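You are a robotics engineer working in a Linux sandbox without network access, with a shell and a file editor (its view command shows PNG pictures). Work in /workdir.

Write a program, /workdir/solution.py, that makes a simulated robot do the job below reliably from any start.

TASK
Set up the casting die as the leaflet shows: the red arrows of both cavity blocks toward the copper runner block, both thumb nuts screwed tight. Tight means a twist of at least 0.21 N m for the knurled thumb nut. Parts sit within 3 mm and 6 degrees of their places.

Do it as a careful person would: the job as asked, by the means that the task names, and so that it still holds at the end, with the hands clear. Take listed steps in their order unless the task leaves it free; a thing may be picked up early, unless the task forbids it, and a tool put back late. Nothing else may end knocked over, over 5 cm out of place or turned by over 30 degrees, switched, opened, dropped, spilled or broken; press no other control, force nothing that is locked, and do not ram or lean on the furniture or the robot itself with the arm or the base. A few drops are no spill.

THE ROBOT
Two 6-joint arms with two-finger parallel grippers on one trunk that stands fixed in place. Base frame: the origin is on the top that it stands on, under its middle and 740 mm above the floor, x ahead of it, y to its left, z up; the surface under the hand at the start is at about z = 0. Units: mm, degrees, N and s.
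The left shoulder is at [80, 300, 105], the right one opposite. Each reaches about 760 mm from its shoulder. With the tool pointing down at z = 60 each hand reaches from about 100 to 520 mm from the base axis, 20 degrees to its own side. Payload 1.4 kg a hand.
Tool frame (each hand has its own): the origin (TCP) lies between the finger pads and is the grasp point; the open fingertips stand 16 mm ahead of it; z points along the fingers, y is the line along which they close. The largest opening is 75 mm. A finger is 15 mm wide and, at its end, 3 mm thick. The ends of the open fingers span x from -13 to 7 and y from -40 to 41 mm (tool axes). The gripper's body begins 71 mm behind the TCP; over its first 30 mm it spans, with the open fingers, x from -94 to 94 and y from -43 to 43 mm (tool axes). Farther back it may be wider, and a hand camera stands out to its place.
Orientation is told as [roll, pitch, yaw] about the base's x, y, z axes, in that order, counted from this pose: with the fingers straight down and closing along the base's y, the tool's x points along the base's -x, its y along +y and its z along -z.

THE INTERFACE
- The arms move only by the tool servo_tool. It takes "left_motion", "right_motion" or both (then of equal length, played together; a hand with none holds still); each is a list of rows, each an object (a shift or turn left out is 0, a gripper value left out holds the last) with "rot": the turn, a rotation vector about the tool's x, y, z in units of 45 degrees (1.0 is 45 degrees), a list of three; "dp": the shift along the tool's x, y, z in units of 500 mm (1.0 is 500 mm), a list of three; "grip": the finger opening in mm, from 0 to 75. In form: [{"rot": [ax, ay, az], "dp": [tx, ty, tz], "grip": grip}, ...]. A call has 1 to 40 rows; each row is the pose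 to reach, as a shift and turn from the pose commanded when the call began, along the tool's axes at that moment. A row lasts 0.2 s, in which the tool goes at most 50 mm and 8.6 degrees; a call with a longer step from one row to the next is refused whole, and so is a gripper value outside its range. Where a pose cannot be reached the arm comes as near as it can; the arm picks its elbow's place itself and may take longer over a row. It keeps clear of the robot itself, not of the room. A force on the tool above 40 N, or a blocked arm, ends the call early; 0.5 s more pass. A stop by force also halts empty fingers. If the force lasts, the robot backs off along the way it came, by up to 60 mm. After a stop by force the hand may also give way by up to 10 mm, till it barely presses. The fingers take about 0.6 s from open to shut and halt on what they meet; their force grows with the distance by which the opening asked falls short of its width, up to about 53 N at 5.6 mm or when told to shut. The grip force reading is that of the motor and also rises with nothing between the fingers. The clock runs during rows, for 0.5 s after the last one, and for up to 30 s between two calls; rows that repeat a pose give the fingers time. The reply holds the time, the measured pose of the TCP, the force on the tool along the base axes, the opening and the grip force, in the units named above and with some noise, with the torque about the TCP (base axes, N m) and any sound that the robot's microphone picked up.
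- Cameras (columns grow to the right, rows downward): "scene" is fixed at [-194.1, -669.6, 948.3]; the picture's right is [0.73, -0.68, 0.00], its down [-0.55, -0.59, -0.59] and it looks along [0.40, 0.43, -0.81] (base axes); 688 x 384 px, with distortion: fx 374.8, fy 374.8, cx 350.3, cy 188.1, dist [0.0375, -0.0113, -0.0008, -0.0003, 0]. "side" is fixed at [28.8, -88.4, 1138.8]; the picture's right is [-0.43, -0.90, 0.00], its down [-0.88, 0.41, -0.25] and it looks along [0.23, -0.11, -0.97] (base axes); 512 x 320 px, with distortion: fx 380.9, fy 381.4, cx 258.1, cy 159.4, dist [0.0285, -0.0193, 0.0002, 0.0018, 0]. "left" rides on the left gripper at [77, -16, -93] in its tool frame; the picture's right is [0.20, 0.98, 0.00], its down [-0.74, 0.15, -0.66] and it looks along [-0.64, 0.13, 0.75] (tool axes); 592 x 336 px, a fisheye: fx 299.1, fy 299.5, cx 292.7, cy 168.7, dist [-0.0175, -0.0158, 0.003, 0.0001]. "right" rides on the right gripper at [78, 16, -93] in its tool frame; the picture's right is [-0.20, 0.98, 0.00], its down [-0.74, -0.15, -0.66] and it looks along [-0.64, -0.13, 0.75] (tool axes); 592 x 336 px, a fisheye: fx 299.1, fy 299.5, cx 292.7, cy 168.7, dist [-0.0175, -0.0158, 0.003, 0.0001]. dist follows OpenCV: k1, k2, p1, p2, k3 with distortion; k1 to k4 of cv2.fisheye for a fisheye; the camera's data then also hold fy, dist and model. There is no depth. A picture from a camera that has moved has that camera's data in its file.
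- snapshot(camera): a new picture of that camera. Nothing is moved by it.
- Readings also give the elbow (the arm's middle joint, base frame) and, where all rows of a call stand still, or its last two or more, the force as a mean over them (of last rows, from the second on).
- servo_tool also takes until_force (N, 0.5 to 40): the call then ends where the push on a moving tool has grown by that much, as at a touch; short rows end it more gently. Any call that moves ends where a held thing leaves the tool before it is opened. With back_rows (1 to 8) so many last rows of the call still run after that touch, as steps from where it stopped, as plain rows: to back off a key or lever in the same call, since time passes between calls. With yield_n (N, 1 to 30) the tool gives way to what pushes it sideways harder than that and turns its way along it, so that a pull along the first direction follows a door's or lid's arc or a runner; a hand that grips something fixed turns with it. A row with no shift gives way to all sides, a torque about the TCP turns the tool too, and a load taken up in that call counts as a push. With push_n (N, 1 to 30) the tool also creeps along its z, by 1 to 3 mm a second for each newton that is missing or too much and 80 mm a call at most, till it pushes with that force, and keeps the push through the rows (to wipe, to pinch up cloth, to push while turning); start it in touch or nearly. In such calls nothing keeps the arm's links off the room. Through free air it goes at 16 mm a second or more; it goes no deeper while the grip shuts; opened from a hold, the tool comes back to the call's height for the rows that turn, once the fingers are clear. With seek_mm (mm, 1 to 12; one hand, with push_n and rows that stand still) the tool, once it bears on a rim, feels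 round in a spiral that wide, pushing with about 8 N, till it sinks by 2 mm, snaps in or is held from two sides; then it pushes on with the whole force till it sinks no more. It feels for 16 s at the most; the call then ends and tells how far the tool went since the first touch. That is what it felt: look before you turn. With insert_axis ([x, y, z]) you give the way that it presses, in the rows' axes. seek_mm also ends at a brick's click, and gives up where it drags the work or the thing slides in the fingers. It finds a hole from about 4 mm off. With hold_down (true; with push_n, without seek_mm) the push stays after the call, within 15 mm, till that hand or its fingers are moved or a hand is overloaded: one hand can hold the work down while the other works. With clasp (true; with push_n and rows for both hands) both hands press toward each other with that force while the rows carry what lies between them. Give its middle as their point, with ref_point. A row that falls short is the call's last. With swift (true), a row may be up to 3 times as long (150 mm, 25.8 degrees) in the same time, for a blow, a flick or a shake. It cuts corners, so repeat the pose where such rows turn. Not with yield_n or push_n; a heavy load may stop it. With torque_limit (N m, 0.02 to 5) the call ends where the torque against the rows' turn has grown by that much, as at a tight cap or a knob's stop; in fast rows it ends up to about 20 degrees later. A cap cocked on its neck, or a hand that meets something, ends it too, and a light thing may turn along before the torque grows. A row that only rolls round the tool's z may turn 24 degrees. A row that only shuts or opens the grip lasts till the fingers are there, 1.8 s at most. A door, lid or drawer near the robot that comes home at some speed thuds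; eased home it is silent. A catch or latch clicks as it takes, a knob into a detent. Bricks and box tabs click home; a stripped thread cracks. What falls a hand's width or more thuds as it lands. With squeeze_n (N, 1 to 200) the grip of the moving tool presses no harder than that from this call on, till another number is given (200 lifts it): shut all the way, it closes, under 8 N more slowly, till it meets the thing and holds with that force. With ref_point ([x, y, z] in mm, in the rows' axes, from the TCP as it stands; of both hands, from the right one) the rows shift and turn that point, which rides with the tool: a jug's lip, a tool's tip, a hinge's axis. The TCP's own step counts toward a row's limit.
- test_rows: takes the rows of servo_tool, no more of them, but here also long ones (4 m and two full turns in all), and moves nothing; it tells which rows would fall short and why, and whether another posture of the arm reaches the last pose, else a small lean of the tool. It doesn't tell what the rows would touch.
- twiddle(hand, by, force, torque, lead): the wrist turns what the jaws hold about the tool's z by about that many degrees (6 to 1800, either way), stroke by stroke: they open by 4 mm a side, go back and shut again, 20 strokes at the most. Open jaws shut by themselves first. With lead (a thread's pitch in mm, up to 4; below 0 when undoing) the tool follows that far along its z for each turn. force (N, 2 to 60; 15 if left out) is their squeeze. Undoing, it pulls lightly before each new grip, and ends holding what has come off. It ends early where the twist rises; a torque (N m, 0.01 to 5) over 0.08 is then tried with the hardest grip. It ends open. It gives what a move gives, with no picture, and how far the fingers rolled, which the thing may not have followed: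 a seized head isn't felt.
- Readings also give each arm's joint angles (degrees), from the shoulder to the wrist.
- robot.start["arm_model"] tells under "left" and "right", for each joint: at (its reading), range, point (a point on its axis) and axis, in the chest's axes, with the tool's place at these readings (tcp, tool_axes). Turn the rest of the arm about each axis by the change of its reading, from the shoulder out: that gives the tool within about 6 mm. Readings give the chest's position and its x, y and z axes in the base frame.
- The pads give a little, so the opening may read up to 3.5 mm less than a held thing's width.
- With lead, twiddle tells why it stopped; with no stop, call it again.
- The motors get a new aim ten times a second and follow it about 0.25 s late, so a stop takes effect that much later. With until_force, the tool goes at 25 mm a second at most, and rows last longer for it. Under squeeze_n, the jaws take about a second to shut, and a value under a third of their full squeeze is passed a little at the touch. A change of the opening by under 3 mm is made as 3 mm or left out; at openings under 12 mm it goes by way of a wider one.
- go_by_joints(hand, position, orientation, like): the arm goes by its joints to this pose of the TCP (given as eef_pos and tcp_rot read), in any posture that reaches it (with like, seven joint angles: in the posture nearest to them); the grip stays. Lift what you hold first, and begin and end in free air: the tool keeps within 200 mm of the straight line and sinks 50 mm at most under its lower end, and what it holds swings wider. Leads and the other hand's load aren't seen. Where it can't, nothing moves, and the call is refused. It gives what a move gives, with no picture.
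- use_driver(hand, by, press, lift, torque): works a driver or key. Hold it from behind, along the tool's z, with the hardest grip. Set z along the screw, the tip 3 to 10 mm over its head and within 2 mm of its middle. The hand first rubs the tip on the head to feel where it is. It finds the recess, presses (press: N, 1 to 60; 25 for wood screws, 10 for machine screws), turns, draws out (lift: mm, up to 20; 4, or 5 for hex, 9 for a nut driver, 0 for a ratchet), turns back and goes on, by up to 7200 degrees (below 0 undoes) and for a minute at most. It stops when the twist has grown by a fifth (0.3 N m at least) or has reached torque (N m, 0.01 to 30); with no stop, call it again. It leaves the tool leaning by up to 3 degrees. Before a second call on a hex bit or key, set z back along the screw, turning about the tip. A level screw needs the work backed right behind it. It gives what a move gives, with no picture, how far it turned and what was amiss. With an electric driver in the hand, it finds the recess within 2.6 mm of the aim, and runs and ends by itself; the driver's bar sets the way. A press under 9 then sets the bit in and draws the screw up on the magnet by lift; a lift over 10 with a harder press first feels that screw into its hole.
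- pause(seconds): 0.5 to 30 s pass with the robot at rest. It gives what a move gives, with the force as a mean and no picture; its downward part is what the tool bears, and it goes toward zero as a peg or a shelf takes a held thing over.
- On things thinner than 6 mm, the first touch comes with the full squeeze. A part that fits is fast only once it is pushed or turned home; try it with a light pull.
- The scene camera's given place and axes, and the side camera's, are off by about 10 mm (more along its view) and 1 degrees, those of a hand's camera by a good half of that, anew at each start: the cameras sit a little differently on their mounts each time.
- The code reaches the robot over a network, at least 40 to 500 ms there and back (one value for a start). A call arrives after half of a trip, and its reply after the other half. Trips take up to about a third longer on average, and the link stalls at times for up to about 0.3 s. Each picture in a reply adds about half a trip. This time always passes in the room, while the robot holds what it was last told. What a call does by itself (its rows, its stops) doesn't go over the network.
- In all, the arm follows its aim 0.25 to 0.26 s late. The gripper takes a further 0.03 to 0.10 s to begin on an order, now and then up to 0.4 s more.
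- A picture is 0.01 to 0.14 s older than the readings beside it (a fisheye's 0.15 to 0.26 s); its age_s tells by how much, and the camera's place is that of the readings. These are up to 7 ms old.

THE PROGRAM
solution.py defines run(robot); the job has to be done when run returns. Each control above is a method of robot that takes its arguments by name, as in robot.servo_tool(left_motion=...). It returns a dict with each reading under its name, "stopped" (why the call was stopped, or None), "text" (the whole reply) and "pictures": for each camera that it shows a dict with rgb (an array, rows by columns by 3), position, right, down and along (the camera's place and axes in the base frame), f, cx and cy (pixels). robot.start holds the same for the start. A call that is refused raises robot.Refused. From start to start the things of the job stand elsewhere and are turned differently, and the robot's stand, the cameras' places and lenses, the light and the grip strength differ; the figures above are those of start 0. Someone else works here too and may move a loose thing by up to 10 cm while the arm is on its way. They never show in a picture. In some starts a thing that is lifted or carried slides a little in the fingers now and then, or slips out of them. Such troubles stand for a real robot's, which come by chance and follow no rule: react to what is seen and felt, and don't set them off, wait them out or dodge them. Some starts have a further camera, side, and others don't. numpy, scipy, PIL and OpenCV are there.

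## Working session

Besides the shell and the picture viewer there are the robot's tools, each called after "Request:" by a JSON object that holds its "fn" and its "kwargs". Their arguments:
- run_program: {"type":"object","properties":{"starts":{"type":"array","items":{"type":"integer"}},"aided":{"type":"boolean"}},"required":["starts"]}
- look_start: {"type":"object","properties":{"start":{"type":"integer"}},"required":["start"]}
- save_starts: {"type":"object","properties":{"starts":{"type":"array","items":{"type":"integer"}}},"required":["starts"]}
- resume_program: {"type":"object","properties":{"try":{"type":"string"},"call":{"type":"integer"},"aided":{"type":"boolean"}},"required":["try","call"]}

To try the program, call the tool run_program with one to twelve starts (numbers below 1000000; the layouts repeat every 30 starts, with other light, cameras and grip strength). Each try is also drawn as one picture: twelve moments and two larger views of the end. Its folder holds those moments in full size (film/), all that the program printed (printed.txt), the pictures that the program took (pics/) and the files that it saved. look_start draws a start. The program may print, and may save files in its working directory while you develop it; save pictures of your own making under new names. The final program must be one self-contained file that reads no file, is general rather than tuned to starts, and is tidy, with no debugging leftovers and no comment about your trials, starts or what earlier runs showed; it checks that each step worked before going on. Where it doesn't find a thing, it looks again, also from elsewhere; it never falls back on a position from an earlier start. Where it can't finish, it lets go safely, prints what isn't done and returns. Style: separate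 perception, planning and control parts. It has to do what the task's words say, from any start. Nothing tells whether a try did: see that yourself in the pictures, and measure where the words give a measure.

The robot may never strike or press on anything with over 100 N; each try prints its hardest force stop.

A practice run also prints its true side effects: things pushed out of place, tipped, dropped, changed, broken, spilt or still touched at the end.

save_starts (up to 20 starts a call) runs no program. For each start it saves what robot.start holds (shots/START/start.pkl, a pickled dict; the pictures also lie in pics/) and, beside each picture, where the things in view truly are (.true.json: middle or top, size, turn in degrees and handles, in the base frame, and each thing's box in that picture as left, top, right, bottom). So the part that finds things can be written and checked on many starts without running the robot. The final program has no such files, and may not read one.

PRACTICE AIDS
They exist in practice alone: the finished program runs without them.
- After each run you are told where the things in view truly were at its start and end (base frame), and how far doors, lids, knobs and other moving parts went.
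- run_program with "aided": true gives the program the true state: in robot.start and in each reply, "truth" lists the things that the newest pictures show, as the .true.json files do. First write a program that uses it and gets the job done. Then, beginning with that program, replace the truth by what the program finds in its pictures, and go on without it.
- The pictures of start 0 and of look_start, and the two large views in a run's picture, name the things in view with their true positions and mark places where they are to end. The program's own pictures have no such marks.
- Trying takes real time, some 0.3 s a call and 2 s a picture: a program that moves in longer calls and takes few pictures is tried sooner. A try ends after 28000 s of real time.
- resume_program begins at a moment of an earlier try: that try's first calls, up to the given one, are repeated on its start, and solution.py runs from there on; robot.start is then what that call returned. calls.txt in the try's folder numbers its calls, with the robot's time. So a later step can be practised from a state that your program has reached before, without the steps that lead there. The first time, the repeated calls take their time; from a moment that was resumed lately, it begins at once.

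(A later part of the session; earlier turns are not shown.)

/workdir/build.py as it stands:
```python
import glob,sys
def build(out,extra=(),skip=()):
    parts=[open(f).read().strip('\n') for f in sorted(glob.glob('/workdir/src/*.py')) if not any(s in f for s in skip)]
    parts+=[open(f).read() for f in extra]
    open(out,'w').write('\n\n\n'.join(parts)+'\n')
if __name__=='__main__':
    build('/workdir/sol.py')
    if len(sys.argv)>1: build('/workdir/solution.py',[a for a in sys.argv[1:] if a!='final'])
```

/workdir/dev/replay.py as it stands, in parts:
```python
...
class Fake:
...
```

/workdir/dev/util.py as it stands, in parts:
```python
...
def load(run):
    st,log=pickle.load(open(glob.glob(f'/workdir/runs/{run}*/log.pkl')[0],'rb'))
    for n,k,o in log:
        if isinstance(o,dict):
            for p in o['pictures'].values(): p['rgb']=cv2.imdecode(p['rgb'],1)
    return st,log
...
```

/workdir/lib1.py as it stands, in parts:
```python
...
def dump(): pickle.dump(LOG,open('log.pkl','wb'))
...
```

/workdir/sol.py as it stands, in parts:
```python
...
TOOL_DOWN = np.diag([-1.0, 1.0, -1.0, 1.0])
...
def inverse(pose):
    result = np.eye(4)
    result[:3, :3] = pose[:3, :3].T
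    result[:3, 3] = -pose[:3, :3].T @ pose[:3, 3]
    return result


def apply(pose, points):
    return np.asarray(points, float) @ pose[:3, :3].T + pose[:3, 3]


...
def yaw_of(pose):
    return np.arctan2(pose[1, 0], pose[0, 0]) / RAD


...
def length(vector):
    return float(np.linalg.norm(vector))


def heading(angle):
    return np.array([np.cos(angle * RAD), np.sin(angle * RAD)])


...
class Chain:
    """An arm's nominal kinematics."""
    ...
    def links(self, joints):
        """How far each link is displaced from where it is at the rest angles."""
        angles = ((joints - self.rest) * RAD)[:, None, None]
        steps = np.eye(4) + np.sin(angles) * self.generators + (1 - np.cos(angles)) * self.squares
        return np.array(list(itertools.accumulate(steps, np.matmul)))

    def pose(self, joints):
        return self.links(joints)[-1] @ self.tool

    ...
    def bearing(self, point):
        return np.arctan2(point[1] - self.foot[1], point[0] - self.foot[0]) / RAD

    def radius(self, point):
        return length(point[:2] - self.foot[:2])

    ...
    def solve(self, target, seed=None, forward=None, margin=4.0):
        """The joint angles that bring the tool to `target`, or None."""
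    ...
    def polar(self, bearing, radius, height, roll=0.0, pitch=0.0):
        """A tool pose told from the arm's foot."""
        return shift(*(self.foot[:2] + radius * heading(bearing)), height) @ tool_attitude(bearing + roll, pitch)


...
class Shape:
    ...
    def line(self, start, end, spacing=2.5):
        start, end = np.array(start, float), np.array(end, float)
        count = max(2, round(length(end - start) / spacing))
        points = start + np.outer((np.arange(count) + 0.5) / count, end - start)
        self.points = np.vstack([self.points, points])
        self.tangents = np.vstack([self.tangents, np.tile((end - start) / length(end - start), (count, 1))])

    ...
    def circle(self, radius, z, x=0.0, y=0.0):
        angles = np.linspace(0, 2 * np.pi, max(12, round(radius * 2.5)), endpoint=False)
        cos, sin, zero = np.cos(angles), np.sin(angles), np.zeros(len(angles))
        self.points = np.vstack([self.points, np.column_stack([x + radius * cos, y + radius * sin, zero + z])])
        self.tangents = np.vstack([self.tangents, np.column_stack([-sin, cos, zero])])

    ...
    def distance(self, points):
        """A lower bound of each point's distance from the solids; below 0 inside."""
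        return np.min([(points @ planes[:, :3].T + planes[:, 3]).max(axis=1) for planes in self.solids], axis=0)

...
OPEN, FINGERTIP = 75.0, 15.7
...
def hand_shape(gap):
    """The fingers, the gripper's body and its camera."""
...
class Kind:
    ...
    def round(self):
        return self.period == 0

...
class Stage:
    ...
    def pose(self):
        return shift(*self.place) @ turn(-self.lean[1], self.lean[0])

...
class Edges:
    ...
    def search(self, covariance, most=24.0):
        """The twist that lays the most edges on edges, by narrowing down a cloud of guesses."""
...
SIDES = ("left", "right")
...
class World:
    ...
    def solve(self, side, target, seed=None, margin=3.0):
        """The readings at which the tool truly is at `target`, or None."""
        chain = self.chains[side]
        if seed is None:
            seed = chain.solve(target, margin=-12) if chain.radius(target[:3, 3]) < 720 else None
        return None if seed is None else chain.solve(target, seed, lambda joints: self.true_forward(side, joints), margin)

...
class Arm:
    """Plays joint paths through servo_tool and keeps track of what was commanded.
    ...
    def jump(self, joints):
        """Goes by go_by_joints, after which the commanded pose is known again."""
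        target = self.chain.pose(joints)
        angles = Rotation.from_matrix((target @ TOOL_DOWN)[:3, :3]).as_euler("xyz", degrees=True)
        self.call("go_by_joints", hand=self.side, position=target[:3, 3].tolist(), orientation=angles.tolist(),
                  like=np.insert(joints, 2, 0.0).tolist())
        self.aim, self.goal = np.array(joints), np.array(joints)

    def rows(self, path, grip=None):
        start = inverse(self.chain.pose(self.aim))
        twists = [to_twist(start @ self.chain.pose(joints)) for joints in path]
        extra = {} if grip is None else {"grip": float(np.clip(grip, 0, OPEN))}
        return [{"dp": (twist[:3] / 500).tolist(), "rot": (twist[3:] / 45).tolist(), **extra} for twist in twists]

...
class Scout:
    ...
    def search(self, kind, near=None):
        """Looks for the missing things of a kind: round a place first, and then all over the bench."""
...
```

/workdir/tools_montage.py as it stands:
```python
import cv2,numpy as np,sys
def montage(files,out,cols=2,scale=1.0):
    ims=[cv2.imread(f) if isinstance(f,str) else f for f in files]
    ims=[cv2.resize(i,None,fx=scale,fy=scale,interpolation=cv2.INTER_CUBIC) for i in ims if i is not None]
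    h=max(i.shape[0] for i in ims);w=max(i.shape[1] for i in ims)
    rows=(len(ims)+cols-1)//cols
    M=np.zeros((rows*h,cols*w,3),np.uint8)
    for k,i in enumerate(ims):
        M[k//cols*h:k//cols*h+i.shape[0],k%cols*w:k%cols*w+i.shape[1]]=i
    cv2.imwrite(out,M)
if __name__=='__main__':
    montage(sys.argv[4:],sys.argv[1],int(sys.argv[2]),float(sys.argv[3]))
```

```bash
cd /workdir && for d in runs/028* runs/027* runs/020* runs/009_start10; do echo "$d $(stat -c '%w' $d | cut -c12-19) | $(stat -c '%w' $d/* $d/pics/* | cut -c12-19 | sort | sed -n '1p;$p' | tr '\n' ' ') | $(tail -1 $d/calls.txt)"; done; nproc; uptime; ps aux --sort=-%cpu | head -5 | cut -c1-150; grep -v look runs/028_start1/trace.txt | grep -E 'TAKE|TIGHT|TROUBLE' | while read n r; do echo "$(sed -n "${n}p" runs/028_start1/calls.txt | cut -d' ' -f2) $n $r"; done
```

```text
runs/028_start0 07:28:02 | 07:28:02 07:44:29  | 371 918.2 s servo_tool
runs/028_start1 07:28:02 | 07:28:02 08:33:27  | 772 2504.4 s servo_tool
runs/028_start2 07:28:00 | 07:28:00 07:41:22  | 302 812.0 s servo_tool
runs/028_start5 07:28:02 | 07:28:02 08:26:46  | 694 2290.9 s servo_tool
runs/027_start11 06:48:13 | 06:48:13 07:27:02  | 770 2395.6 s servo_tool
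runs/020_start11 05:21:01 | 05:21:01 05:35:11  | 494 1343.1 s snapshot
runs/009_start10 03:36:56 | 03:36:56 03:38:10  | 56 78.1 s servo_tool
2
 08:34:41 up  5:35,  0 users,  load average: 0.47, 0.16, 0.06
USER       PID %CPU %MEM    VSZ   RSS TTY      STAT START   TIME COMMAND
root         1  0.2  0.3  65472 13404 ?        S<Ll 02:59   0:54 /process_api --firecracker-init --addr 0.0.0.0:2024 --max-ws-buffer-size 32768 --bloc
root       676  0.2  0.0      0     0 ?        I    02:59   0:49 [kdamond.0]
root      5574  0.2  0.0      0     0 ?        R    08:33   0:00 [kworker/1:0-events]
140.1 55 TAKE copper runner block left pitch 10 cost 7.1 seat [488.1 275.9 -0.0]
270.7 99 TAKE cavity block right pitch 0 cost 7.6 seat [141.8 32.6 0.0]
342.8 125 TAKE cavity block right pitch 0 cost 7.9 seat [280.7 -346.1 -0.0]
417.7 153 TAKE slot core right pitch 0 cost 10.9 seat [460.7 -181.3 0.1]
511.6 182 TAKE slot core left pitch 0 cost 10.0 seat [245.5 357.3 0.0]
597.6 210 TAKE cover block right pitch 0 cost 6.0 seat [138.6 -84.3 0.1]
654.1 231 TAKE cover block right pitch 20 cost 6.7 relay [158.0 -211.3 -0.0]
695.4 246 TAKE cover block right pitch 0 cost 6.0 seat [201.6 -291.0 0.0]
757.6 269 TAKE guide pillar right pitch 0 cost 4.9 seat [271.9 -437.3 3.8]
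828.5 292 TAKE guide pillar right pitch 10 cost 6.8 seat [318.1 -457.9 3.8]
919.6 320 TAKE clamp plate left pitch 10 cost 8.2 seat [427.4 67.6 0.1]
1016.6 351 TAKE sprue bush right pitch 0 cost 8.3 seat [373.0 -142.0 -0.0]
1087.8 377 TAKE pouring cone right pitch 10 cost 5.9 seat [457.2 -327.5 -0.0]
1157.1 403 TAKE thick washer right pitch 0 cost 7.1 seat [383.6 -292.1 -0.1]
1249.3 433 TAKE thick washer left pitch 0 cost 7.1 seat [293.8 303.1 -0.0]
1367.1 472 TAKE thumb nut left pitch 0 cost 5.3 seat [196.5 122.8 0.1]
1715.2 558 TAKE thumb nut right pitch 0 cost 4.3 seat [157.6 -485.1 -0.0]
1723.1 562 TROUBLE the thumb nut isn't where it was
1737.5 568 TAKE thumb nut right pitch 0 cost 4.3 seat [157.1 -486.0 -0.0]
2340.8 719 TIGHT 0.43
2397.6 737 TIGHT 0.44
2494.7 770 TIGHT 0.34
```

```bash
cd /workdir && cat runs/028_start0/trace.txt | cut -c1-120 | awk '/TAKE copper/{p=1} p' | head -150 | grep -v '^  [0-9]* look' | head -80; grep -A8 'TAKE cover' runs/028_start0/trace.txt | head -12; grep -A8 'TAKE cover' runs/028_start2/trace.txt | head -12; cat dev/replay.py t24.py t26.py
```

```text
51 TAKE copper runner block left pitch 30 cost 9.3 seat [439.8 153.0 -0.1]
    72 stage [-1.9 -2.3 11.4 -5.1 8.2 -0.1] [-0.3 -1.7 -4.9]
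    73 stage [-0.9 3.6 7.7 -4.3 8.0 -0.3] [1.6 -0.7 -3.5]
    74 stage [-1.6 -1.3 9.3 -1.6 8.7 0.2] [-2.2 0.5 -4.2]
    75 stage [1.6 0.5 7.1 -1.2 7.9 0.2] [0.4 -1.2 -2.3]
    76 stage [9.3 0.5 5.5 0.1 -1.2 -0.1] [-1.0 4.7 -3.6]
  attempt False [8.0 5.0]
    84 stage [-2.5 1.0 11.5 5.0 8.2 0.0] [1.5 -2.9 -3.3]
    85 stage [1.4 -0.9 5.1 4.9 7.6 0.3] [-1.5 -1.5 -6.4]
    86 stage [-1.2 0.8 2.5 1.2 7.9 0.2] [1.3 -1.7 -4.7]
    87 stage [1.3 -0.5 1.0 1.2 7.9 0.4] [-0.1 -1.2 -5.3]
    88 stage [8.8 1.3 5.4 0.4 -1.3 -0.1] [-1.7 0.6 -2.5]
  attempt False [8.0 -5.0]
    96 stage [3.1 -1.2 6.2 -2.7 -5.5 -0.2] [1.1 -10.3 -1.0]
    97 stage [0.2 2.7 8.0 -2.4 -4.8 0.1] [-0.1 10.5 -7.0]
    98 stage [-0.5 -1.2 7.4 -1.4 -4.4 0.2] [1.5 -5.3 -2.5]
    99 stage [-16.5 1.8 6.0 -0.8 -1.8 -0.0] [2.0 -6.4 -0.3]
    100 stage [-12.9 0.1 5.5 -0.6 2.8 0.3] [-0.4 0.6 -3.4]
  attempt False [-4.8 3.0]
    104 stage [3.3 2.1 11.8 -0.2 0.2 0.0] [-0.3 0.9 -4.9]
    105 stage [-0.2 -9.0 10.9 -1.2 0.3 0.9] [0.2 1.1 -3.4]
    106 stage [-1.5 -5.4 11.4 -1.6 1.1 0.4] [-1.3 4.2 -5.2]
    107 stage [-5.5 -4.1 11.1 -1.3 1.8 0.3] [-1.1 1.2 -1.7]
    108 stage [-5.3 -3.2 10.9 -1.3 1.8 -0.0] [0.7 2.3 -2.1]
  attempt False [0.0 0.0]
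    116 stage [-2.1 -2.4 11.6 -5.1 8.2 -0.1] [1.3 -4.2 -3.9]
    117 stage [-0.5 2.4 6.6 -4.4 8.0 -0.2] [1.9 -3.3 -2.3]
    118 stage [-0.6 -2.0 11.8 -2.0 8.6 0.2] [-0.8 4.3 -5.3]
    119 stage [12.4 -0.3 6.8 -1.2 6.0 0.2] [-0.5 0.8 -2.4]
    120 stage [10.5 0.7 4.9 0.3 -1.6 -0.2] [-0.9 0.8 -3.2]
  attempt False [8.0 5.0]
    126 stage [-2.3 1.2 11.3 4.9 8.1 -0.0] [1.9 -6.3 -2.8]
    127 stage [1.5 -0.7 4.7 4.8 7.6 0.4] [-1.7 -0.7 -5.5]
    128 stage [-0.6 0.1 2.7 1.0 7.8 0.3] [2.6 -5.1 -4.3]
    129 stage [1.3 -0.2 1.0 1.0 7.8 0.4] [0.2 -5.2 -4.1]
    130 stage [11.4 1.1 4.8 0.4 -1.5 -0.0] [-2.4 8.7 -5.7]
  attempt False [8.0 -5.0]
130 TROUBLE the copper runner block doesn't go in
139 TAKE copper runner block right pitch 0 cost 4.3 seat [169.1 -83.6 -0.0]
    158 stage [-1.8 -2.1 11.7 -5.3 7.7 0.0] [-0.7 -0.7 -4.3]
    159 stage [0.6 1.7 8.3 -4.3 7.9 -0.1] [2.4 1.9 -3.6]
    160 stage [-1.0 0.4 3.7 -1.2 7.7 -0.1] [-0.7 -1.0 -4.0]
    161 stage [1.6 0.7 2.9 -0.9 7.7 -0.1] [0.9 -0.8 -4.0]
    162 stage [1.7 -0.1 0.1 0.2 0.0 -0.3] [2.1 1.4 -3.2]
    163 stage [0.6 -0.2 -0.2 0.1 -0.1 -0.1] [2.0 1.9 -0.4]
  attempt True [8.0 5.0]
168 TAKE cavity block right pitch 0 cost 7.4 seat [328.7 -360.8 -0.2]
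    186 stage [1.1 -4.0 12.8 -5.6 -0.4 0.2] [0.8 -2.2 -5.1]
    187 stage [1.1 -1.5 5.0 -5.1 -0.6 0.1] [-0.1 0.0 -3.3]
    188 stage [0.8 1.9 2.7 -4.6 -0.2 0.1] [1.7 -0.5 -2.7]
    189 stage [-0.1 0.3 1.0 -0.1 -0.0 -0.1] [0.8 -0.5 -3.8]
    190 stage [-0.1 0.3 0.5 0.0 0.1 -0.1] [-0.7 1.1 -0.9]
  attempt True [0.0 5.0]
196 TAKE cavity block left pitch 20 cost 15.9 seat [104.7 34.5 -0.0]
    219 stage [0.9 -0.6 17.1 -4.4 -0.8 -0.2] [-1.0 2.8 -4.4]
    220 stage [0.9 -2.1 5.5 -4.9 -0.3 -0.2] [-0.8 1.7 -3.1]
    221 stage [-1.2 2.0 1.8 -4.8 0.3 0.2] [-2.9 2.8 -3.7]
    222 stage [-0.7 -0.5 -0.3 -0.3 0.3 0.1] [0.0 -0.4 -2.9]
    223 stage [-1.3 -0.1 -0.9 -0.3 0.3 0.1] [-0.2 0.1 0.4]
  attempt True [0.0 5.0]
229 TAKE slot core right pitch 0 cost 8.4 seat [167.6 -165.6 0.3]
    245 stage [-2.6 1.8 8.0 9.8 4.4 0.1] [-0.6 1.0 1.9]
    246 stage [-0.2 -0.2 7.4 9.9 4.3 -0.2] [-0.4 0.4 3.8]
    247 stage [1.9 -0.6 0.4 0.1 -0.4 0.0] [-0.3 -0.6 1.1]
    248 stage [1.6 -0.3 0.0 0.0 -0.6 0.1] [1.0 2.2 4.1]
  attempt True [4.0 -10.0]
253 TAKE slot core right pitch 0 cost 9.9 seat [177.8 -674.6 0.0]
    270 stage [-0.8 -0.2 4.0 0.1 -0.5 -0.0] [0.8 0.5 -1.0]
    271 stage [1.5 0.5 0.7 -0.0 -0.6 -0.1] [-1.9 0.4 -1.7]
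    272 stage [0.8 0.5 0.3 0.0 -0.2 -0.1] [-0.6 -0.4 1.3]
    273 stage [-0.1 0.0 -0.1 0.0 0.0 -0.1] [-1.0 -0.7 4.2]
  attempt True [0.0 0.0]
278 TAKE cover block right pitch 0 cost 7.1 seat [174.3 -314.5 -0.1]
290 TROUBLE the fingers closed to 0.0 mm on the cover block
292 TAKE cover block right pitch 0 cost 7.0 seat [175.0 -314.4 -0.1]
278 TAKE cover block right pitch 0 cost 7.1 seat [174.3 -314.5 -0.1]
  281 look 2 / 2 0.62/1.00   gap 60.5 w 0.0
  283 look 2 / 2 0.62/1.00   gap 60.5 w 0.0
  285 look 2 / 2 0.65/1.00   gap 60.5 w 0.0
  287 look 2 / 2 0.63/1.00   gap 60.5 w 0.0
  289 look 1 / 1 0.64/1.00   gap 60.5 w 0.0
290 TROUBLE the fingers closed to 0.0 mm on the cover block
292 TAKE cover block right pitch 0 cost 7.0 seat [175.0 -314.4 -0.1]
  294 look 2 / 2 0.65/1.00   gap 60.9 w 0.0
  296 look 2 / 2 0.62/1.00   gap 60.9 w 0.0
  298 look 2 / 2 0.65/1.00   gap 60.9 w 0.0
  300 look 2 / 2 0.65/1.00   gap 60.9 w 0.0
209 TAKE cover block right pitch 0 cost 5.8 seat [99.9 -142.4 0.0]
  211 look 1 / 1 0.68/1.00   gap 69.8 w 0.0
  213 look 1 / 1 0.67/1.00   gap 69.8 w 0.0
  215 look 1 / 1 0.67/1.00   gap 69.8 w 0.0
  217 look 1 / 1 0.63/1.00   gap 69.8 w 0.0
  219 look 1 / 1 0.68/1.00   gap 69.8 w 0.0
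220 TROUBLE the fingers closed to 0.0 mm on the cover block
222 TAKE cover block right pitch 0 cost 5.8 seat [100.2 -141.6 0.0]
  224 look 1 / 1 0.69/1.00   gap 69.5 w 0.0
  226 look 1 / 1 0.63/1.00   gap 69.5 w 0.0
  228 look 1 / 1 0.65/1.00   gap 69.5 w 0.0
  230 look 1 / 1 0.65/1.00   gap 69.5 w 0.0
import sys,os,glob,pickle,cv2,numpy as np
sys.path.insert(0,'/workdir')
from tools_montage import montage
G={'__name__':'solx'}
import types;M=types.ModuleType('solx');sys.modules['solx']=M;G=M.__dict__
exec(compile(open('/workdir/sol.py').read()+'\n'+open('/workdir/dev/rec.py').read(),'sol','exec'),G)
from solx import *
class End(BaseException): pass
class Fake:
    class Refused(Exception): pass
    def __init__(s,run):
        s.dir=glob.glob(f'/workdir/runs/{run}*')[0];s.start,s.log=pickle.load(open(s.dir+'/log.pkl','rb'));s.i=0;s.stop=10**9
        s.first=int(open(s.dir+'/printed.txt').read().split('calls ')[-1].split()[0])-len(s.log)
    def __getattr__(s,name):
        def g(**kw):
            if s.i>=min(s.stop-s.first,len(s.log)): raise End()
            n,k,o=s.log[s.i];s.i+=1;assert n==name,(s.i,n,name)
            o=dict(o);o['pictures']={k:{**p,'rgb':cv2.imdecode(p['rgb'],1)} for k,p in o['pictures'].items()};return o
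        return g
def at(run,ck):
    r=Fake(run);G['_R'][0]=r;job=G['restore'](f'{r.dir}/ck_{ck}.pkl');r.i=r.base-r.first;return r,job
def shots(run):
    """(world state before the look, picture, bodies) saved by dbg"""
    d=glob.glob(f'/workdir/runs/{run}*')[0];return sorted(glob.glob(d+'/ck_look*.pkl'),key=lambda f:int(f.split('look')[-1][:-4]))
def shot(run,n):
    r=Fake(run);G['_R'][0]=r;W,side,posture,gap,bodies=G['restore'](f'{r.dir}/ck_look{n}.pkl')
    p=r.log[n-1-r.first][2]['pictures'][side];p=Picture({**p,'rgb':cv2.imdecode(p['rgb'],1)},side,posture,gap);E=Eyes(W);E.enter(p)
    return W,E,p,bodies
def show(p,items,scale=4,crop=True,pad=25):
    im=cv2.resize(p.rgb[...,::-1].astype(np.uint8),None,fx=scale,fy=scale,interpolation=cv2.INTER_CUBIC);U=[]
    for shape,view,col,*bl in items:
        px=Edges(p,shape,view,bl[0] if bl else ()).pixels;U.append(px)
        for u in px: cv2.circle(im,tuple(np.round(((u+.5)*scale-.5)*16).astype(int).tolist()),16,col,-1,cv2.LINE_AA,4)
    if crop and len(U[0]):
        lo=((U[0].min(0)-pad).clip(0)*scale).astype(int);hi=((U[0].max(0)+pad)*scale).astype(int);im=im[lo[1]:hi[1],lo[0]:hi[0]]
    return im
def rectify(p,view,z,xr,yr,s=10):
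    g=np.stack(np.meshgrid(np.arange(-xr,xr,1/s)+.5/s,np.arange(yr,-yr,-1/s)-.5/s,[z]),-1)[:,:,0]
    im=p.sample(p.rgb,p.project(apply(view,g)),cv2.INTER_CUBIC).clip(0,255).astype(np.uint8)[...,::-1].copy()
    for x in range(-xr//5*5,xr,5):
        for y in range(-yr//5*5,yr,5): cv2.circle(im,(int((x+xr)*s),int((yr-y)*s)),1+(x%10==0 and y%10==0)+(x==0 or y==0),(0,255,0),-1)
    return im
from dev.replay import *
ims=[]
for arg in sys.argv[1:]:
    run,n=arg.split(':')[:2];W,E,p,bodies=shot(run,int(n));b=bodies[0];m=E.match(p,b);v,c=W.expect(p.side,b);bl=E.blockers(p,v,b.kind,b)
    print(arg,b.kind.name,m and (round(m.support,2),round(m.seen,2),m.count,to_twist(inverse(v)@m.view),W.make_room_for(p.side,b,m)),np.sqrt(np.diag(c)))
    im=show(p,[(b.kind.shape,v,(0,0,255),bl)]+([(b.kind.shape,m.view,(0,255,0),bl)] if m else []),scale=1 if ':f' in arg else 5,crop=':f' not in arg)
    if ':r' in arg: im=show(p,[(b.kind.shape,v,(0,0,255),bl)],scale=5) if 0 else im
    s=min(1,520/max(im.shape[:2]));ims.append(cv2.resize(im,None,fx=s,fy=s,interpolation=cv2.INTER_AREA))
H=max(len(x) for x in ims);ims=[np.pad(x,((0,H-len(x)),(0,520-x.shape[1]),(0,0))) for x in ims]
montage(ims,'v/f.png',min(3,len(ims)),1)
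from dev.replay import *
for arg in sys.argv[1:]:
    run,n=arg.split(':')[:2];W,E,p,bodies=shot(run,int(n));print(arg,'lag',p.posture[1])
    for b in W.bodies:
        if b.parent in SIDES: continue
        v,c=W.expect(p.side,b);mid=apply(v,b.kind.middle)
        if mid[2]<.3*length(mid) or length(mid)>330: continue
        m=match_shape(p,b.kind.shape,v,c+doubt_about(b.kind,W.pose(b),np.array([3,3,2,.3,.3,1])),E.blockers(p,v,b.kind,b))
        if m: print('  ',b.kind.name[:8],round(m.support,2),round(m.seen,2),m.count,W.pose(b)[:3,:3]@to_twist(inverse(v)@m.view)[:3])
```

```bash
cd /workdir && cat > tl.py <<'E'
from dev.replay import *
r=Fake(sys.argv[1])
for n in range(int(sys.argv[2]),int(sys.argv[3])+1):
    name,kw,o=r.log[n-1-r.first]
    if name=='snapshot': continue
    if isinstance(o,str): print(n,name,o);continue
    side=kw.get('hand') or ('left' if 'left_motion' in kw else 'right')
    t=o['text'];extra=[l for l in t.split('\n') if not l.startswith(('left_','right_','time_s','chest'))]
    print(n,side[0],len(kw.get(side+'_motion',[])),o[side+'_eef_pos'],o[side+'_tcp_rot'],o[side+'_joint angles'],o[side+'_contact_force'],o[side+'_finger_gap'],o['stopped'] or '',' '.join(extra)[:int(sys.argv[4]) if len(sys.argv)>4 else 200])
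E
python3 tl.py 028_start0 279 291; python3 tl.py 028_start2 210 221
```

```text
279 r 40 [192.6, -326.9, 73.1] [1.2, -2.5, -85.5] [-25.7, -28.9, 0.0, 137.4, 69.2, 91.6, 59.7] [2.6, 0.9, 1.4] 60.5  right joints allow a turn about the tool's z of: [40.0, -70.0]
280 r 5 [181.7, -321.6, 59.2] [0.4, -2.1, -85.4] [-25.7, -30.7, 0.0, 141.5, 67.8, 91.6, 59.7] [2.6, -0.1, 1.7] 60.5  right hand out of reach, approached as far as the arm can: row 1 (row 1: the arm would meet the robot's body; short by 8.0 mm and 1.0 degrees) right joints allow a turn about the tool's z of: [0.0, -6
282 r 23 [183.5, -321.9, 54.4] [0.6, -2.3, -86.0] [-25.5, -30.6, 0.0, 142.5, 66.4, 91.7, 60.5] [2.2, -0.2, 2.2] 60.5  right hand out of reach, approached as far as the arm can: row 2 (row 2: the arm would meet the robot's body; short by 4.0 mm and 2.0 degrees) right joints allow a turn about the tool's z of: [0.0, -6
284 r 25 [183.1, -321.5, 46.4] [0.5, -2.2, -86.0] [-25.4, -30.1, 0.0, 144.2, 64.4, 91.7, 60.5] [2.2, -0.2, 1.9] 60.5  right hand out of reach, approached as far as the arm can: row 2 (row 2: the arm would meet the robot's body; short by 6.0 mm and 2.0 degrees) right joints allow a turn about the tool's z of: [0.0, -6
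286 r 20 [183.5, -321.7, 41.8] [0.4, -2.1, -85.9] [-25.3, -29.6, 0.0, 145.0, 63.2, 91.7, 60.6] [1.9, -1.0, 1.3] 60.5  right hand out of reach, approached as far as the arm can: row 2 (row 2: the arm would meet the robot's body; short by 5.0 mm and 3.0 degrees) right joints allow a turn about the tool's z of: [0.0, -6
288 r 20 [184.0, -321.3, 40.3] [0.0, -2.0, -85.8] [-25.1, -28.9, 0.0, 145.1, 62.9, 91.8, 60.7] [0.8, -0.9, 2.1] 60.5  right hand out of reach, approached as far as the arm can: row 2 (row 2: the arm would meet the robot's body; short by 7.0 mm and 3.0 degrees) right joints allow a turn about the tool's z of: [0.0, -6
290 r 2 [183.6, -321.1, 39.4] [0.0, -2.0, -85.8] [-25.1, -29.0, 0.0, 145.3, 62.7, 91.8, 60.7] [0.9, -1.2, 1.5] 0.0  right joints allow a turn about the tool's z of: [40.0, -60.0]
291 r 2 [183.6, -321.0, 39.3] [0.0, -2.0, -85.7] [-25.0, -28.9, 0.0, 145.3, 62.7, 91.8, 60.7] [0.9, -1.4, 1.1] 10.9  right joints allow a turn about the tool's z of: [40.0, -60.0]
210 r 19 [109.6, -159.6, 54.8] [2.5, 1.9, 146.2] [85.9, -19.1, 0.0, 136.9, 65.3, 90.4, -60.2] [1.8, 0.1, 0.3] 69.8  right joints allow a turn about the tool's z of: [50.0, 0.0]
212 r 23 [108.8, -157.3, 42.4] [3.0, 2.1, 145.8] [86.1, -17.0, 0.0, 138.5, 62.1, 90.3, -59.7] [-0.3, 2.9, 1.1] 69.8  right hand out of reach, approached as far as the arm can: row 4 (row 4: the arm would meet the robot's body; short by 4.0 mm and 2.0 degrees) right joints allow a turn about the tool's z of: [50.0, 0
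214 r 25 [108.6, -153.9, 40.1] [2.4, 1.8, 145.8] [86.2, -16.7, 0.0, 138.7, 60.9, 90.4, -59.5] [-1.1, 1.6, 1.2] 69.8  right hand out of reach, approached as far as the arm can: row 2 (row 2: the arm would meet the robot's body; short by 8.0 mm and 3.0 degrees) right joints allow a turn about the tool's z of: [50.0, 0
216 r 20 [107.7, -153.6, 37.0] [2.9, 2.6, 146.3] [87.0, -15.4, 0.0, 138.8, 60.5, 90.8, -59.2] [1.4, 1.5, 1.4] 69.8  right hand out of reach, approached as far as the arm can: row 2 (row 2: the arm would meet the robot's body; short by 7.0 mm and 3.0 degrees) right joints allow a turn about the tool's z of: [50.0, 0
218 r 20 [108.6, -153.7, 33.8] [3.0, 3.0, 146.0] [86.9, -14.8, 0.0, 139.2, 59.7, 91.0, -59.0] [-0.4, 3.4, 1.3] 69.8  right hand out of reach, approached as far as the arm can: row 2 (row 2: the arm would meet the robot's body; short by 5.0 mm and 3.0 degrees) right joints allow a turn about the tool's z of: [50.0, 0
220 r 2 [108.6, -153.1, 33.7] [2.9, 2.9, 146.0] [86.9, -14.8, 0.0, 139.3, 59.5, 91.0, -59.0] [-0.5, 3.6, 1.3] 0.0  right joints allow a turn about the tool's z of: [50.0, -60.0]
221 r 2 [108.3, -153.0, 33.6] [2.8, 2.9, 146.0] [87.0, -14.8, 0.0, 139.3, 59.5, 91.0, -58.9] [0.6, 2.2, 0.6] 11.2  right joints allow a turn about the tool's z of: [50.0, -60.0]
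```

```bash
cd /workdir && cat > dev/x6.py <<'E'
import pickle,zlib
def run(robot):
    arms={s:Arm(robot,s) for s in SIDES};rng=np.random.default_rng(zlib.crc32(robot.start['pictures']['left']['rgb'].tobytes()))
    for s,a in arms.items():
        a.jump(a.chain.solve(a.chain.polar(45 if s=='left' else -45,170,150)))
    out=[]
    while len(out)<330:
        s=SIDES[rng.integers(2)];a=arms[s];o=1 if s=='left' else -1
        if rng.random()<.5: b,r=rng.uniform(-100,100),rng.uniform(70,200)
        else:
            ang=rng.uniform(-80,50)*o*-1;p=rng.uniform(90,260)*heading(ang);b=a.chain.bearing(p)*o;r=a.chain.radius(p)
        roll=rng.uniform(-112,112);pitch=rng.choice([0,0,0,-10,10,-20,20,-30,30,-37,37])
        qs=[];q=None
        for z in np.arange(130,0,-8.):
            q=a.chain.solve(a.chain.polar(b*o,r,z,roll,pitch),q,margin=2)
            if q is None: break
            qs.append(q)
        if len(qs)<8: continue
        hi=a.chain.solve(a.chain.polar(b*o*.8,max(r,250),150,roll,0))
        if hi is None: continue
        path=list(np.linspace(a.aim,hi,7)[1:])+list(np.linspace(hi,qs[0],9)[1:-1])+qs
        try: t=robot.test_rows(**{s+'_motion':a.rows(path)})['text']
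        except robot.Refused as e: t='REF '+str(e)
        out.append((s,np.array(path),t))
    pickle.dump((robot.start,out),open('guard.pkl','wb'))
E
python3 build.py dev/x6.py
```

```text
(no output)
```

Request:
{"fn": "run_program", "kwargs": {"starts": [0,2,1]}}

```text
start 0: the program ran to its end; ended at 37 s after 332 calls; force stops 0; side effects: none; picture: runs/029_start0/film.png
truly, at the start (base frame, mm): copper runner block middle [453.0, 148.0, 19.0], turned -128.0 degrees; cavity block middle [116.0, 35.0, 10.0], turned -134.0 degrees; slot core middle [176.0, -165.0, 10.0], turned 108.0 degrees; cover block middle [289.0, 75.0, 6.0], turned -130.0 degrees; thick washer middle [132.0, 109.0, 6.0], turned -5.0 degrees; cavity block middle [335.0, -363.0, 10.0], turned -98.0 degrees; slot core middle [179.0, -675.0, 10.0], turned 140.0 degrees; cover block middle [181.0, -315.0, 6.0], turned -87.0 degrees; thick washer middle [227.0, -579.0, 6.0], turned 31.0 degrees; guide pillar middle [125.0, -462.0, 35.0], turned -89.0 degrees; guide pillar middle [174.0, -462.0, 35.0], turned -89.0 degrees; clamp plate middle [435.0, -146.0, 6.0], turned -87.0 degrees; sprue bush middle [484.0, -377.0, 12.0], turned -4.0 degrees; pouring cone middle [387.0, -278.0, 18.0], turned 3.0 degrees; knurled thumb nut middle [122.0, -53.0, 7.0], turned 122.0 degrees; knurled thumb nut middle [293.0, -552.0, 7.0], turned -122.0 degrees
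truly, at the end (base frame, mm): copper runner block middle [453.0, 148.0, 19.0], turned -128.0 degrees; cavity block middle [116.0, 35.0, 10.0], turned -134.0 degrees; slot core middle [176.0, -165.0, 10.0], turned 108.0 degrees; cover block middle [289.0, 75.0, 6.0], turned -130.0 degrees; thick washer middle [132.0, 109.0, 6.0], turned -5.0 degrees; cavity block middle [335.0, -363.0, 10.0], turned -98.0 degrees; slot core middle [179.0, -675.0, 10.0], turned 140.0 degrees; cover block middle [181.0, -315.0, 6.0], turned -87.0 degrees; thick washer middle [227.0, -579.0, 6.0], turned 31.0 degrees; guide pillar middle [125.0, -462.0, 35.0], turned -89.0 degrees; guide pillar middle [174.0, -462.0, 35.0], turned -89.0 degrees; clamp plate middle [435.0, -146.0, 6.0], turned -87.0 degrees; sprue bush middle [484.0, -377.0, 12.0], turned -4.0 degrees; pouring cone middle [387.0, -278.0, 18.0], turned 3.0 degrees; knurled thumb nut middle [122.0, -53.0, 7.0], turned 122.0 degrees; knurled thumb nut middle [293.0, -552.0, 7.0], turned -122.0 degrees

start 2: the program ran to its end; ended at 143 s after 332 calls; force stops 0; side effects: none; picture: runs/029_start2/film.png
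truly, at the start (base frame, mm): copper runner block middle [504.0, 234.0, 19.0], turned 27.0 degrees; cavity block middle [284.0, 311.0, 10.0], turned -145.0 degrees; slot core middle [273.0, 43.0, 10.0], turned -86.0 degrees; cover block middle [94.0, -143.0, 6.0], turned -32.0 degrees; thick washer middle [227.0, 155.0, 6.0], turned 12.0 degrees; cavity block middle [322.0, -389.0, 10.0], turned -95.0 degrees; slot core middle [473.0, -343.0, 10.0], turned 92.0 degrees; cover block middle [435.0, -472.0, 6.0], turned -61.0 degrees; thick washer middle [370.0, -167.0, 6.0], turned -124.0 degrees; guide pillar middle [165.0, -594.0, 35.0], turned -64.0 degrees; guide pillar middle [210.0, -572.0, 35.0], turned -64.0 degrees; clamp plate middle [460.0, -124.0, 6.0], turned -90.0 degrees; sprue bush middle [494.0, -445.0, 12.0], turned -123.0 degrees; pouring cone middle [163.0, -428.0, 18.0], turned 131.0 degrees; knurled thumb nut middle [377.0, 128.0, 7.0], turned -141.0 degrees; knurled thumb nut middle [207.0, -213.0, 7.0], turned 171.0 degrees
truly, at the end (base frame, mm): copper runner block middle [504.0, 234.0, 19.0], turned 27.0 degrees; cavity block middle [284.0, 311.0, 10.0], turned -145.0 degrees; slot core middle [273.0, 43.0, 10.0], turned -86.0 degrees; cover block middle [94.0, -143.0, 6.0], turned -32.0 degrees; thick washer middle [227.0, 155.0, 6.0], turned 12.0 degrees; cavity block middle [322.0, -389.0, 10.0], turned -95.0 degrees; slot core middle [473.0, -343.0, 10.0], turned 92.0 degrees; cover block middle [435.0, -472.0, 6.0], turned -61.0 degrees; thick washer middle [370.0, -167.0, 6.0], turned -124.0 degrees; guide pillar middle [165.0, -594.0, 35.0], turned -64.0 degrees; guide pillar middle [210.0, -572.0, 35.0], turned -64.0 degrees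; clamp plate middle [460.0, -124.0, 6.0], turned -90.0 degrees; sprue bush middle [494.0, -445.0, 12.0], turned -123.0 degrees; pouring cone middle [163.0, -428.0, 18.0], turned 131.0 degrees; knurled thumb nut middle [377.0, 128.0, 7.0], turned -141.0 degrees; knurled thumb nut middle [207.0, -213.0, 7.0], turned 171.0 degrees

start 1: the program ran to its end; ended at 43 s after 332 calls; force stops 0; side effects: none; picture: runs/029_start1/film.png
truly, at the start (base frame, mm): copper runner block middle [484.0, 273.0, 19.0], turned 47.0 degrees; cavity block middle [136.0, 31.0, 10.0], turned 99.0 degrees; slot core middle [241.0, 356.0, 10.0], turned -88.0 degrees; cover block middle [133.0, -86.0, 6.0], turned -136.0 degrees; thick washer middle [289.0, 301.0, 6.0], turned 78.0 degrees; cavity block middle [274.0, -348.0, 10.0], turned -77.0 degrees; slot core middle [454.0, -184.0, 10.0], turned -73.0 degrees; cover block middle [152.0, -213.0, 6.0], turned 54.0 degrees; thick washer middle [378.0, -294.0, 6.0], turned -66.0 degrees; guide pillar middle [265.0, -440.0, 35.0], turned -114.0 degrees; guide pillar middle [311.0, -460.0, 35.0], turned -114.0 degrees; clamp plate middle [422.0, 65.0, 6.0], turned 81.0 degrees; sprue bush middle [367.0, -144.0, 12.0], turned 50.0 degrees; pouring cone middle [451.0, -330.0, 18.0], turned 121.0 degrees; knurled thumb nut middle [191.0, 121.0, 7.0], turned -100.0 degrees; knurled thumb nut middle [151.0, -487.0, 7.0], turned 11.0 degrees
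truly, at the end (base frame, mm): copper runner block middle [484.0, 273.0, 19.0], turned 47.0 degrees; cavity block middle [136.0, 31.0, 10.0], turned 99.0 degrees; slot core middle [241.0, 356.0, 10.0], turned -88.0 degrees; cover block middle [133.0, -86.0, 6.0], turned -136.0 degrees; thick washer middle [289.0, 301.0, 6.0], turned 78.0 degrees; cavity block middle [274.0, -348.0, 10.0], turned -77.0 degrees; slot core middle [454.0, -184.0, 10.0], turned -73.0 degrees; cover block middle [152.0, -213.0, 6.0], turned 54.0 degrees; thick washer middle [378.0, -294.0, 6.0], turned -66.0 degrees; guide pillar middle [265.0, -440.0, 35.0], turned -114.0 degrees; guide pillar middle [311.0, -460.0, 35.0], turned -114.0 degrees; clamp plate middle [422.0, 65.0, 6.0], turned 81.0 degrees; sprue bush middle [367.0, -144.0, 12.0], turned 50.0 degrees; pouring cone middle [451.0, -330.0, 18.0], turned 121.0 degrees; knurled thumb nut middle [191.0, 121.0, 7.0], turned -100.0 degrees; knurled thumb nut middle [151.0, -487.0, 7.0], turned 11.0 degrees
```

```bash
cd /workdir && python3 - <<'E'
import pickle,glob,re,collections
C=collections.Counter();ex={}
for f in glob.glob('runs/029*/guard.pkl'):
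    st,out=pickle.load(open(f,'rb'))
    for s,p,t in out:
        k=re.sub(r'-?[\d.]+','#',t.replace('left','S').replace('right','S'))[:110];C[k]+=1;ex[k]=t
for k,n in C.most_common(8): print(n,ex[k][:700].replace('\n',' | '));print()
print(len(C))
E
```

```text
484 every row is in reach

73 left hand would fall short: row 6, 7, 8, 9, 10, 11, 12, 13, 14, 15, 16, 17, 18, 19, 20, 21, 22, 23, 24, 25, 26, 27, 28, 29, 30 (row 6: joint 6 at its end (1 is at the shoulder); short by 35.0 mm and 128.0 degrees; another posture of the arm reaches the last pose)

58 left hand would fall short: row 22, 23, 24, 25, 26, 27, 28, 29, 30 (row 22: the arm would meet the robot's body; short by 9.0 mm and 0.0 degrees; no clear posture reaches the last pose from here)

30 right hand would fall short: row 15, 16, 17, 18, 19, 20, 21, 22, 23, 24, 25, 26, 27, 28, 29, 30 (row 15: the arm would meet the robot's body; short by 8.0 mm and 0.0 degrees; no clear posture reaches the last pose from here; it does with the tool turned by [12.0, -7.0, 6.0] degrees about the base axes)

26 left hand would fall short: row 29, 30 (row 29: the arm would meet the robot's body; short by 9.0 mm and 0.0 degrees; no clear posture reaches the last pose from here; it does with the tool turned by [0.0, 15.0, 2.0] degrees about the base axes)

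25 left hand would fall short: row 28, 29, 30 (row 28: the arm would meet the robot's body; short by 4.0 mm and 0.0 degrees; no clear posture reaches the last pose from here; it does with the tool turned by [3.0, 15.0, 0.0] degrees about the base axes)

23 left hand would fall short: row 14, 15, 16, 17, 18, 19, 20, 21, 22, 23, 24, 25, 26, 27, 28, 29, 30 (row 14: the arm would meet the robot's body; short by 13.0 mm and 4.0 degrees; no clear posture reaches the last pose from here)

23 right hand would fall short: row 23, 24, 25, 26, 27, 28, 29, 30 (row 23: the arm would meet the robot's body; short by 8.0 mm and 0.0 degrees; another posture of the arm reaches the last pose)

33
```

```bash
cd /workdir && cat > t31.py <<'E'
from dev.replay import *
import re
D=[]
for f in glob.glob('runs/029*/guard.pkl'):
    st,out=pickle.load(open(f,'rb'));ch={s:Chain(st,s) for s in SIDES}
    for s,p,t in out:
        m=re.search(r'\(row (\d+): (.*?); short by ([\d.]+) mm and ([\d.]+)',t);n=len(p)
        if m:
            n=int(m[1])-1
            if 'meet' in m[2]: D.append((s,ch[s],p[n],1,float(m[3]),n))
        for i in range(6,n): D.append((s,ch[s],p[i],0,0,i))
if __name__=='__main__':
    print(len(D),sum(d[3] for d in D))
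    import matplotlib
E
cat > t32.py <<'E'
from t31 import *
rows=[]
for s,c,q,y,short,i in D:
    T=c.pose(q);rows.append((y,short,i,c.radius(T[:3,3]),length(T[:2,3]),T[2,3],q[5]*(1 if s=='left' else -1),*q[1:4],T[0,3],abs(T[1,3]),yaw_of(T@TOOL_DOWN)*(1 if s=='left' else -1),s=='left'))
R=np.array(rows);B=R[(R[:,0]==1)&(R[:,2]>14)]
im=np.full((900,900,3),255,np.uint8)
def px(x,y): return int((x+50)*2),int((450-y)*2)
cv2.circle(im,px(0,0),100,(0,0,0));cv2.circle(im,px(80,300),72,(0,0,0))
for r in R[(R[:,0]==0)&(R[:,5]<12)]:
    e=np.array(r[10:12])+12*heading(r[12]);cv2.line(im,px(*r[10:12]),px(*e),(0,180,0));cv2.circle(im,px(*r[10:12]),2,(0,180,0),-1)
for r in B:
    e=np.array(r[10:12])+12*heading(r[12]);cv2.line(im,px(*r[10:12]),px(*e),(0,0,255));cv2.putText(im,str(int(r[5])),px(*r[10:12]),0,.35,(0,0,200))
cv2.imwrite('v/f.png',im);print(len(B))
E
python3 t32.py
```

```text
316
```

View /workdir/v/f.png

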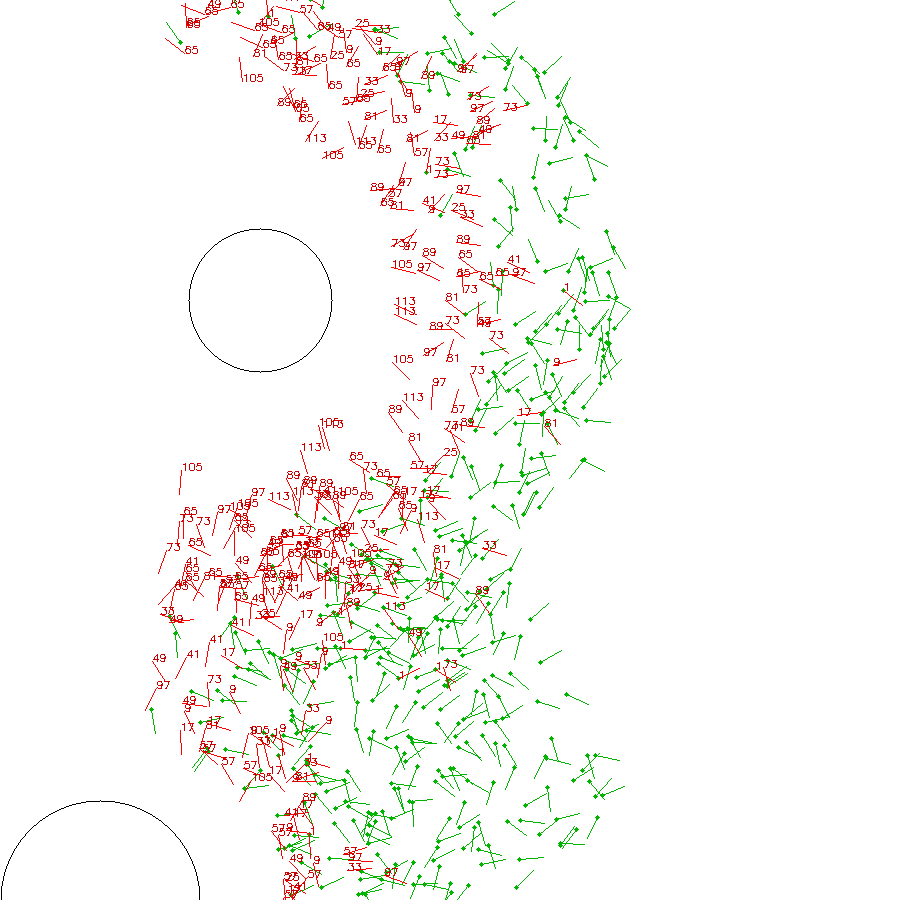

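```bash
cd /workdir && cat > t32.py <<'E'
from t31 import *
from scipy.optimize import minimize
# keep boundary-ish samples
S=[d for d in D if d[3] or d[5]>=12]
H=hand_shape(OPEN);P=H.probes
def feats(s,c,q):
    T=c.pose(q);p=apply(T,P);m=1 if s=='left' else -1
    L=c.links(q);loc=apply(inverse(L[0]),p)-c.foot;up=apply(inverse(L[1]),p)-c.points[1]
    return p*(1,m,1),loc,up
c=D[0][1];print(c.points,c.axes,c.rest)
F=[feats(*d[:3]) for d in S];Y=np.array([d[3] for d in S])
A,Lc,U=(np.array([f[i] for f in F],np.float32) for i in range(3))
def seg(p,a,b):
    a,b=np.array(a,np.float32),np.array(b,np.float32);t=np.clip((p-a)@(b-a)/((b-a)@(b-a)),0,1);return np.linalg.norm(p-a-t[...,None]*(b-a),axis=-1)
dm=seg(A,(0,0,0),(0,0,115));dm2=seg(A,(0,0,115),(-70,0,400));df=seg(Lc,(0,0,0),(0,0,105));du=seg(U,(0,0,0),c.points[2]-c.points[1])
X=np.stack([d.min(1) for d in (dm,dm2,df,du)],1)
pickle.dump((S,A,Lc,U,Y,X),open('v/guard.pkl','wb'))
for k,n in enumerate(('mast','mast2','foot','upper')):
    print(n,'ok min',np.sort(X[Y==0,k])[[0,5,20,50]])
lim=np.sort(X[Y==0],0)[0]
ex=(X-lim).min(1);print('blocked excess pct',np.percentile(ex[Y==1],[5,25,50,75,90,95,100]))
for i in np.flatnonzero(Y==1)[np.argsort(-ex[Y==1])][:14]:
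    s,c,q,y,sh,n=S[i];print(s[0],n,sh,q.round(0),c.pose(q)[:3,3].round(0),X[i].round(0))
E
python3 t32.py
```

```text
[[ 60.  300.   63.9]
 [ 80.  299.8 104.8]
 [192.7 298.7 343.6]
 [444.4 296.4 360.1]
 [483.2 296.1 285.7]
 [443.4 296.1 250.8]] [[ 0.    0.   -1.  ]
 [ 0.01  1.    0.  ]
 [ 0.01  1.    0.  ]
 [ 0.01  1.    0.  ]
 [ 1.   -0.01 -0.01]
 [ 0.01  0.01  1.  ]] [ 0.53 25.27 74.74 80.52 89.42  0.79]
mast ok min [ 1.32  1.32  4.85 13.83]
mast2 ok min [0.28 1.17 2.31 5.16]
foot ok min [ 4.17  6.11 12.37 20.75]
upper ok min [0.5  1.51 2.46 4.9 ]
blocked excess pct [ 2.98 15.25 26.57 43.18 59.32 67.13 98.25]
l 29 10.0 [-42.   6. 147.  46. 123. -58.] [ 74. 475.   2.] [405. 414. 104.  99.]
r 28 9.0 [ 28.   1. 149.  48.  57.  59.] [ 108. -137.   10.] [133. 133.  95.  90.]
r 29 5.0 [ 45. -14. 149.  48.  80.  77.] [ 119. -143.    2.] [ 94.  97. 100.  89.]
r 29 4.0 [ 91. -16. 149.  45. 127.  88.] [ 120. -126.    2.] [ 84.  85. 108. 102.]
l 28 4.0 [ 98. -23. 151.  42. 126.  74.] [ 98. 120.  10.] [ 83.  93. 104.  85.]
l 28 11.0 [ 75. -16. 145.  51.  90. -55.] [135. 163.  10.] [118. 118.  95.  79.]
l 27 6.0 [-65. -20. 146.  54.  90. -84.] [ 87. 461.  18.] [399. 400.  96.  78.]
l 25 8.0 [ 60. -15. 141.  58.  81.  63.] [ 78. 141.  34.] [92. 92. 96. 78.]
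l 25 7.0 [ 86. -19. 141.  58.  90.  66.] [ 30. 143.  34.] [80. 81. 95. 76.]
l 23 10.0 [ 64. -18. 143.  62.  71.  70.] [ 35. 139.  50.] [94. 89. 93. 74.]
r 25 9.0 [-67. -22. 143.  59.  90. -75.] [  79. -456.   34.] [398. 398.  93.  73.]
l 26 5.0 [ -81.  -22.  144.   60.   80. -101.] [ 71. 463.  26.] [395. 395.  92.  72.]
r 27 5.0 [ 50. -22. 147.  55.  90.  88.] [ 125. -154.   18.] [95. 95. 90. 72.]
r 26 7.0 [ 88. -23. 147.  58. 127.  94.] [ 129. -155.   26.] [ 99. 101.  87.  72.]
```

```bash
cd /workdir && sed -i "s/^        m=re.search/        if t.startswith('REF'): continue\n        m=re.search/" t31.py && python3 t32.py | tail -19 | head -5; cat > t33.py <<'E'
from t31 import *
S=[d for d in D if d[3] or d[5]>=12]
im=[]
for (u,v) in ((0,1),(0,2),(1,2)):
    I=np.full((600,600,3),255,np.uint8)
    for y in (0,1):
      for s,c,q,yy,sh,n in S:
        if yy!=y or (y and n<15): continue
        T=inverse(c.pose(q));L=c.links(q);m=np.array([1,1 if s=='left' else -1,1])
        a,b=apply(L[1],c.points[1:3]);pts=apply(T,np.vstack([np.linspace(a,b,30),np.linspace(c.foot,c.foot+(0,0,70),8)]))*m
        if length(c.pose(q)[:2,3])<170: continue
        d=hand_shape(OPEN).distance(pts) if 0 else np.linalg.norm(pts-np.clip(pts,(0,0,-200),(0,0,0)),axis=1)
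        p=pts[d.argmin()] if y else None
        for k,p in enumerate(pts):
            if y and k!=d.argmin(): continue
            if (u,v)==(0,1) and not -200<p[2]<-40: continue
            if (u,v)==(0,2) and abs(p[1])>60: continue
            if (u,v)==(1,2) and abs(p[0])>60: continue
            cv2.circle(I,(int(300+p[u]*1.4),int(300+(p[v]+(100 if v==2 else 0))*1.4)),3 if y else 1,(0,0,255) if y else (0,170,0),-1)
    for p in hand_shape(OPEN).probes: cv2.circle(I,(int(300+p[u]*1.4),int(300+(p[v]+(100 if v==2 else 0))*1.4)),1,(0,0,0),-1)
    im.append(I)
cv2.imwrite('v/f.png',np.hstack(im))
E
python3 t33.py
```

```text
mast ok min [ 1.32  1.32  4.85 13.83]
mast2 ok min [0.28 1.17 2.31 5.16]
foot ok min [ 4.17  6.11 12.37 20.75]
upper ok min [0.5  1.51 2.46 4.9 ]
blocked excess pct [ 2.98 15.25 26.57 43.18 59.32 67.13 98.25]
```

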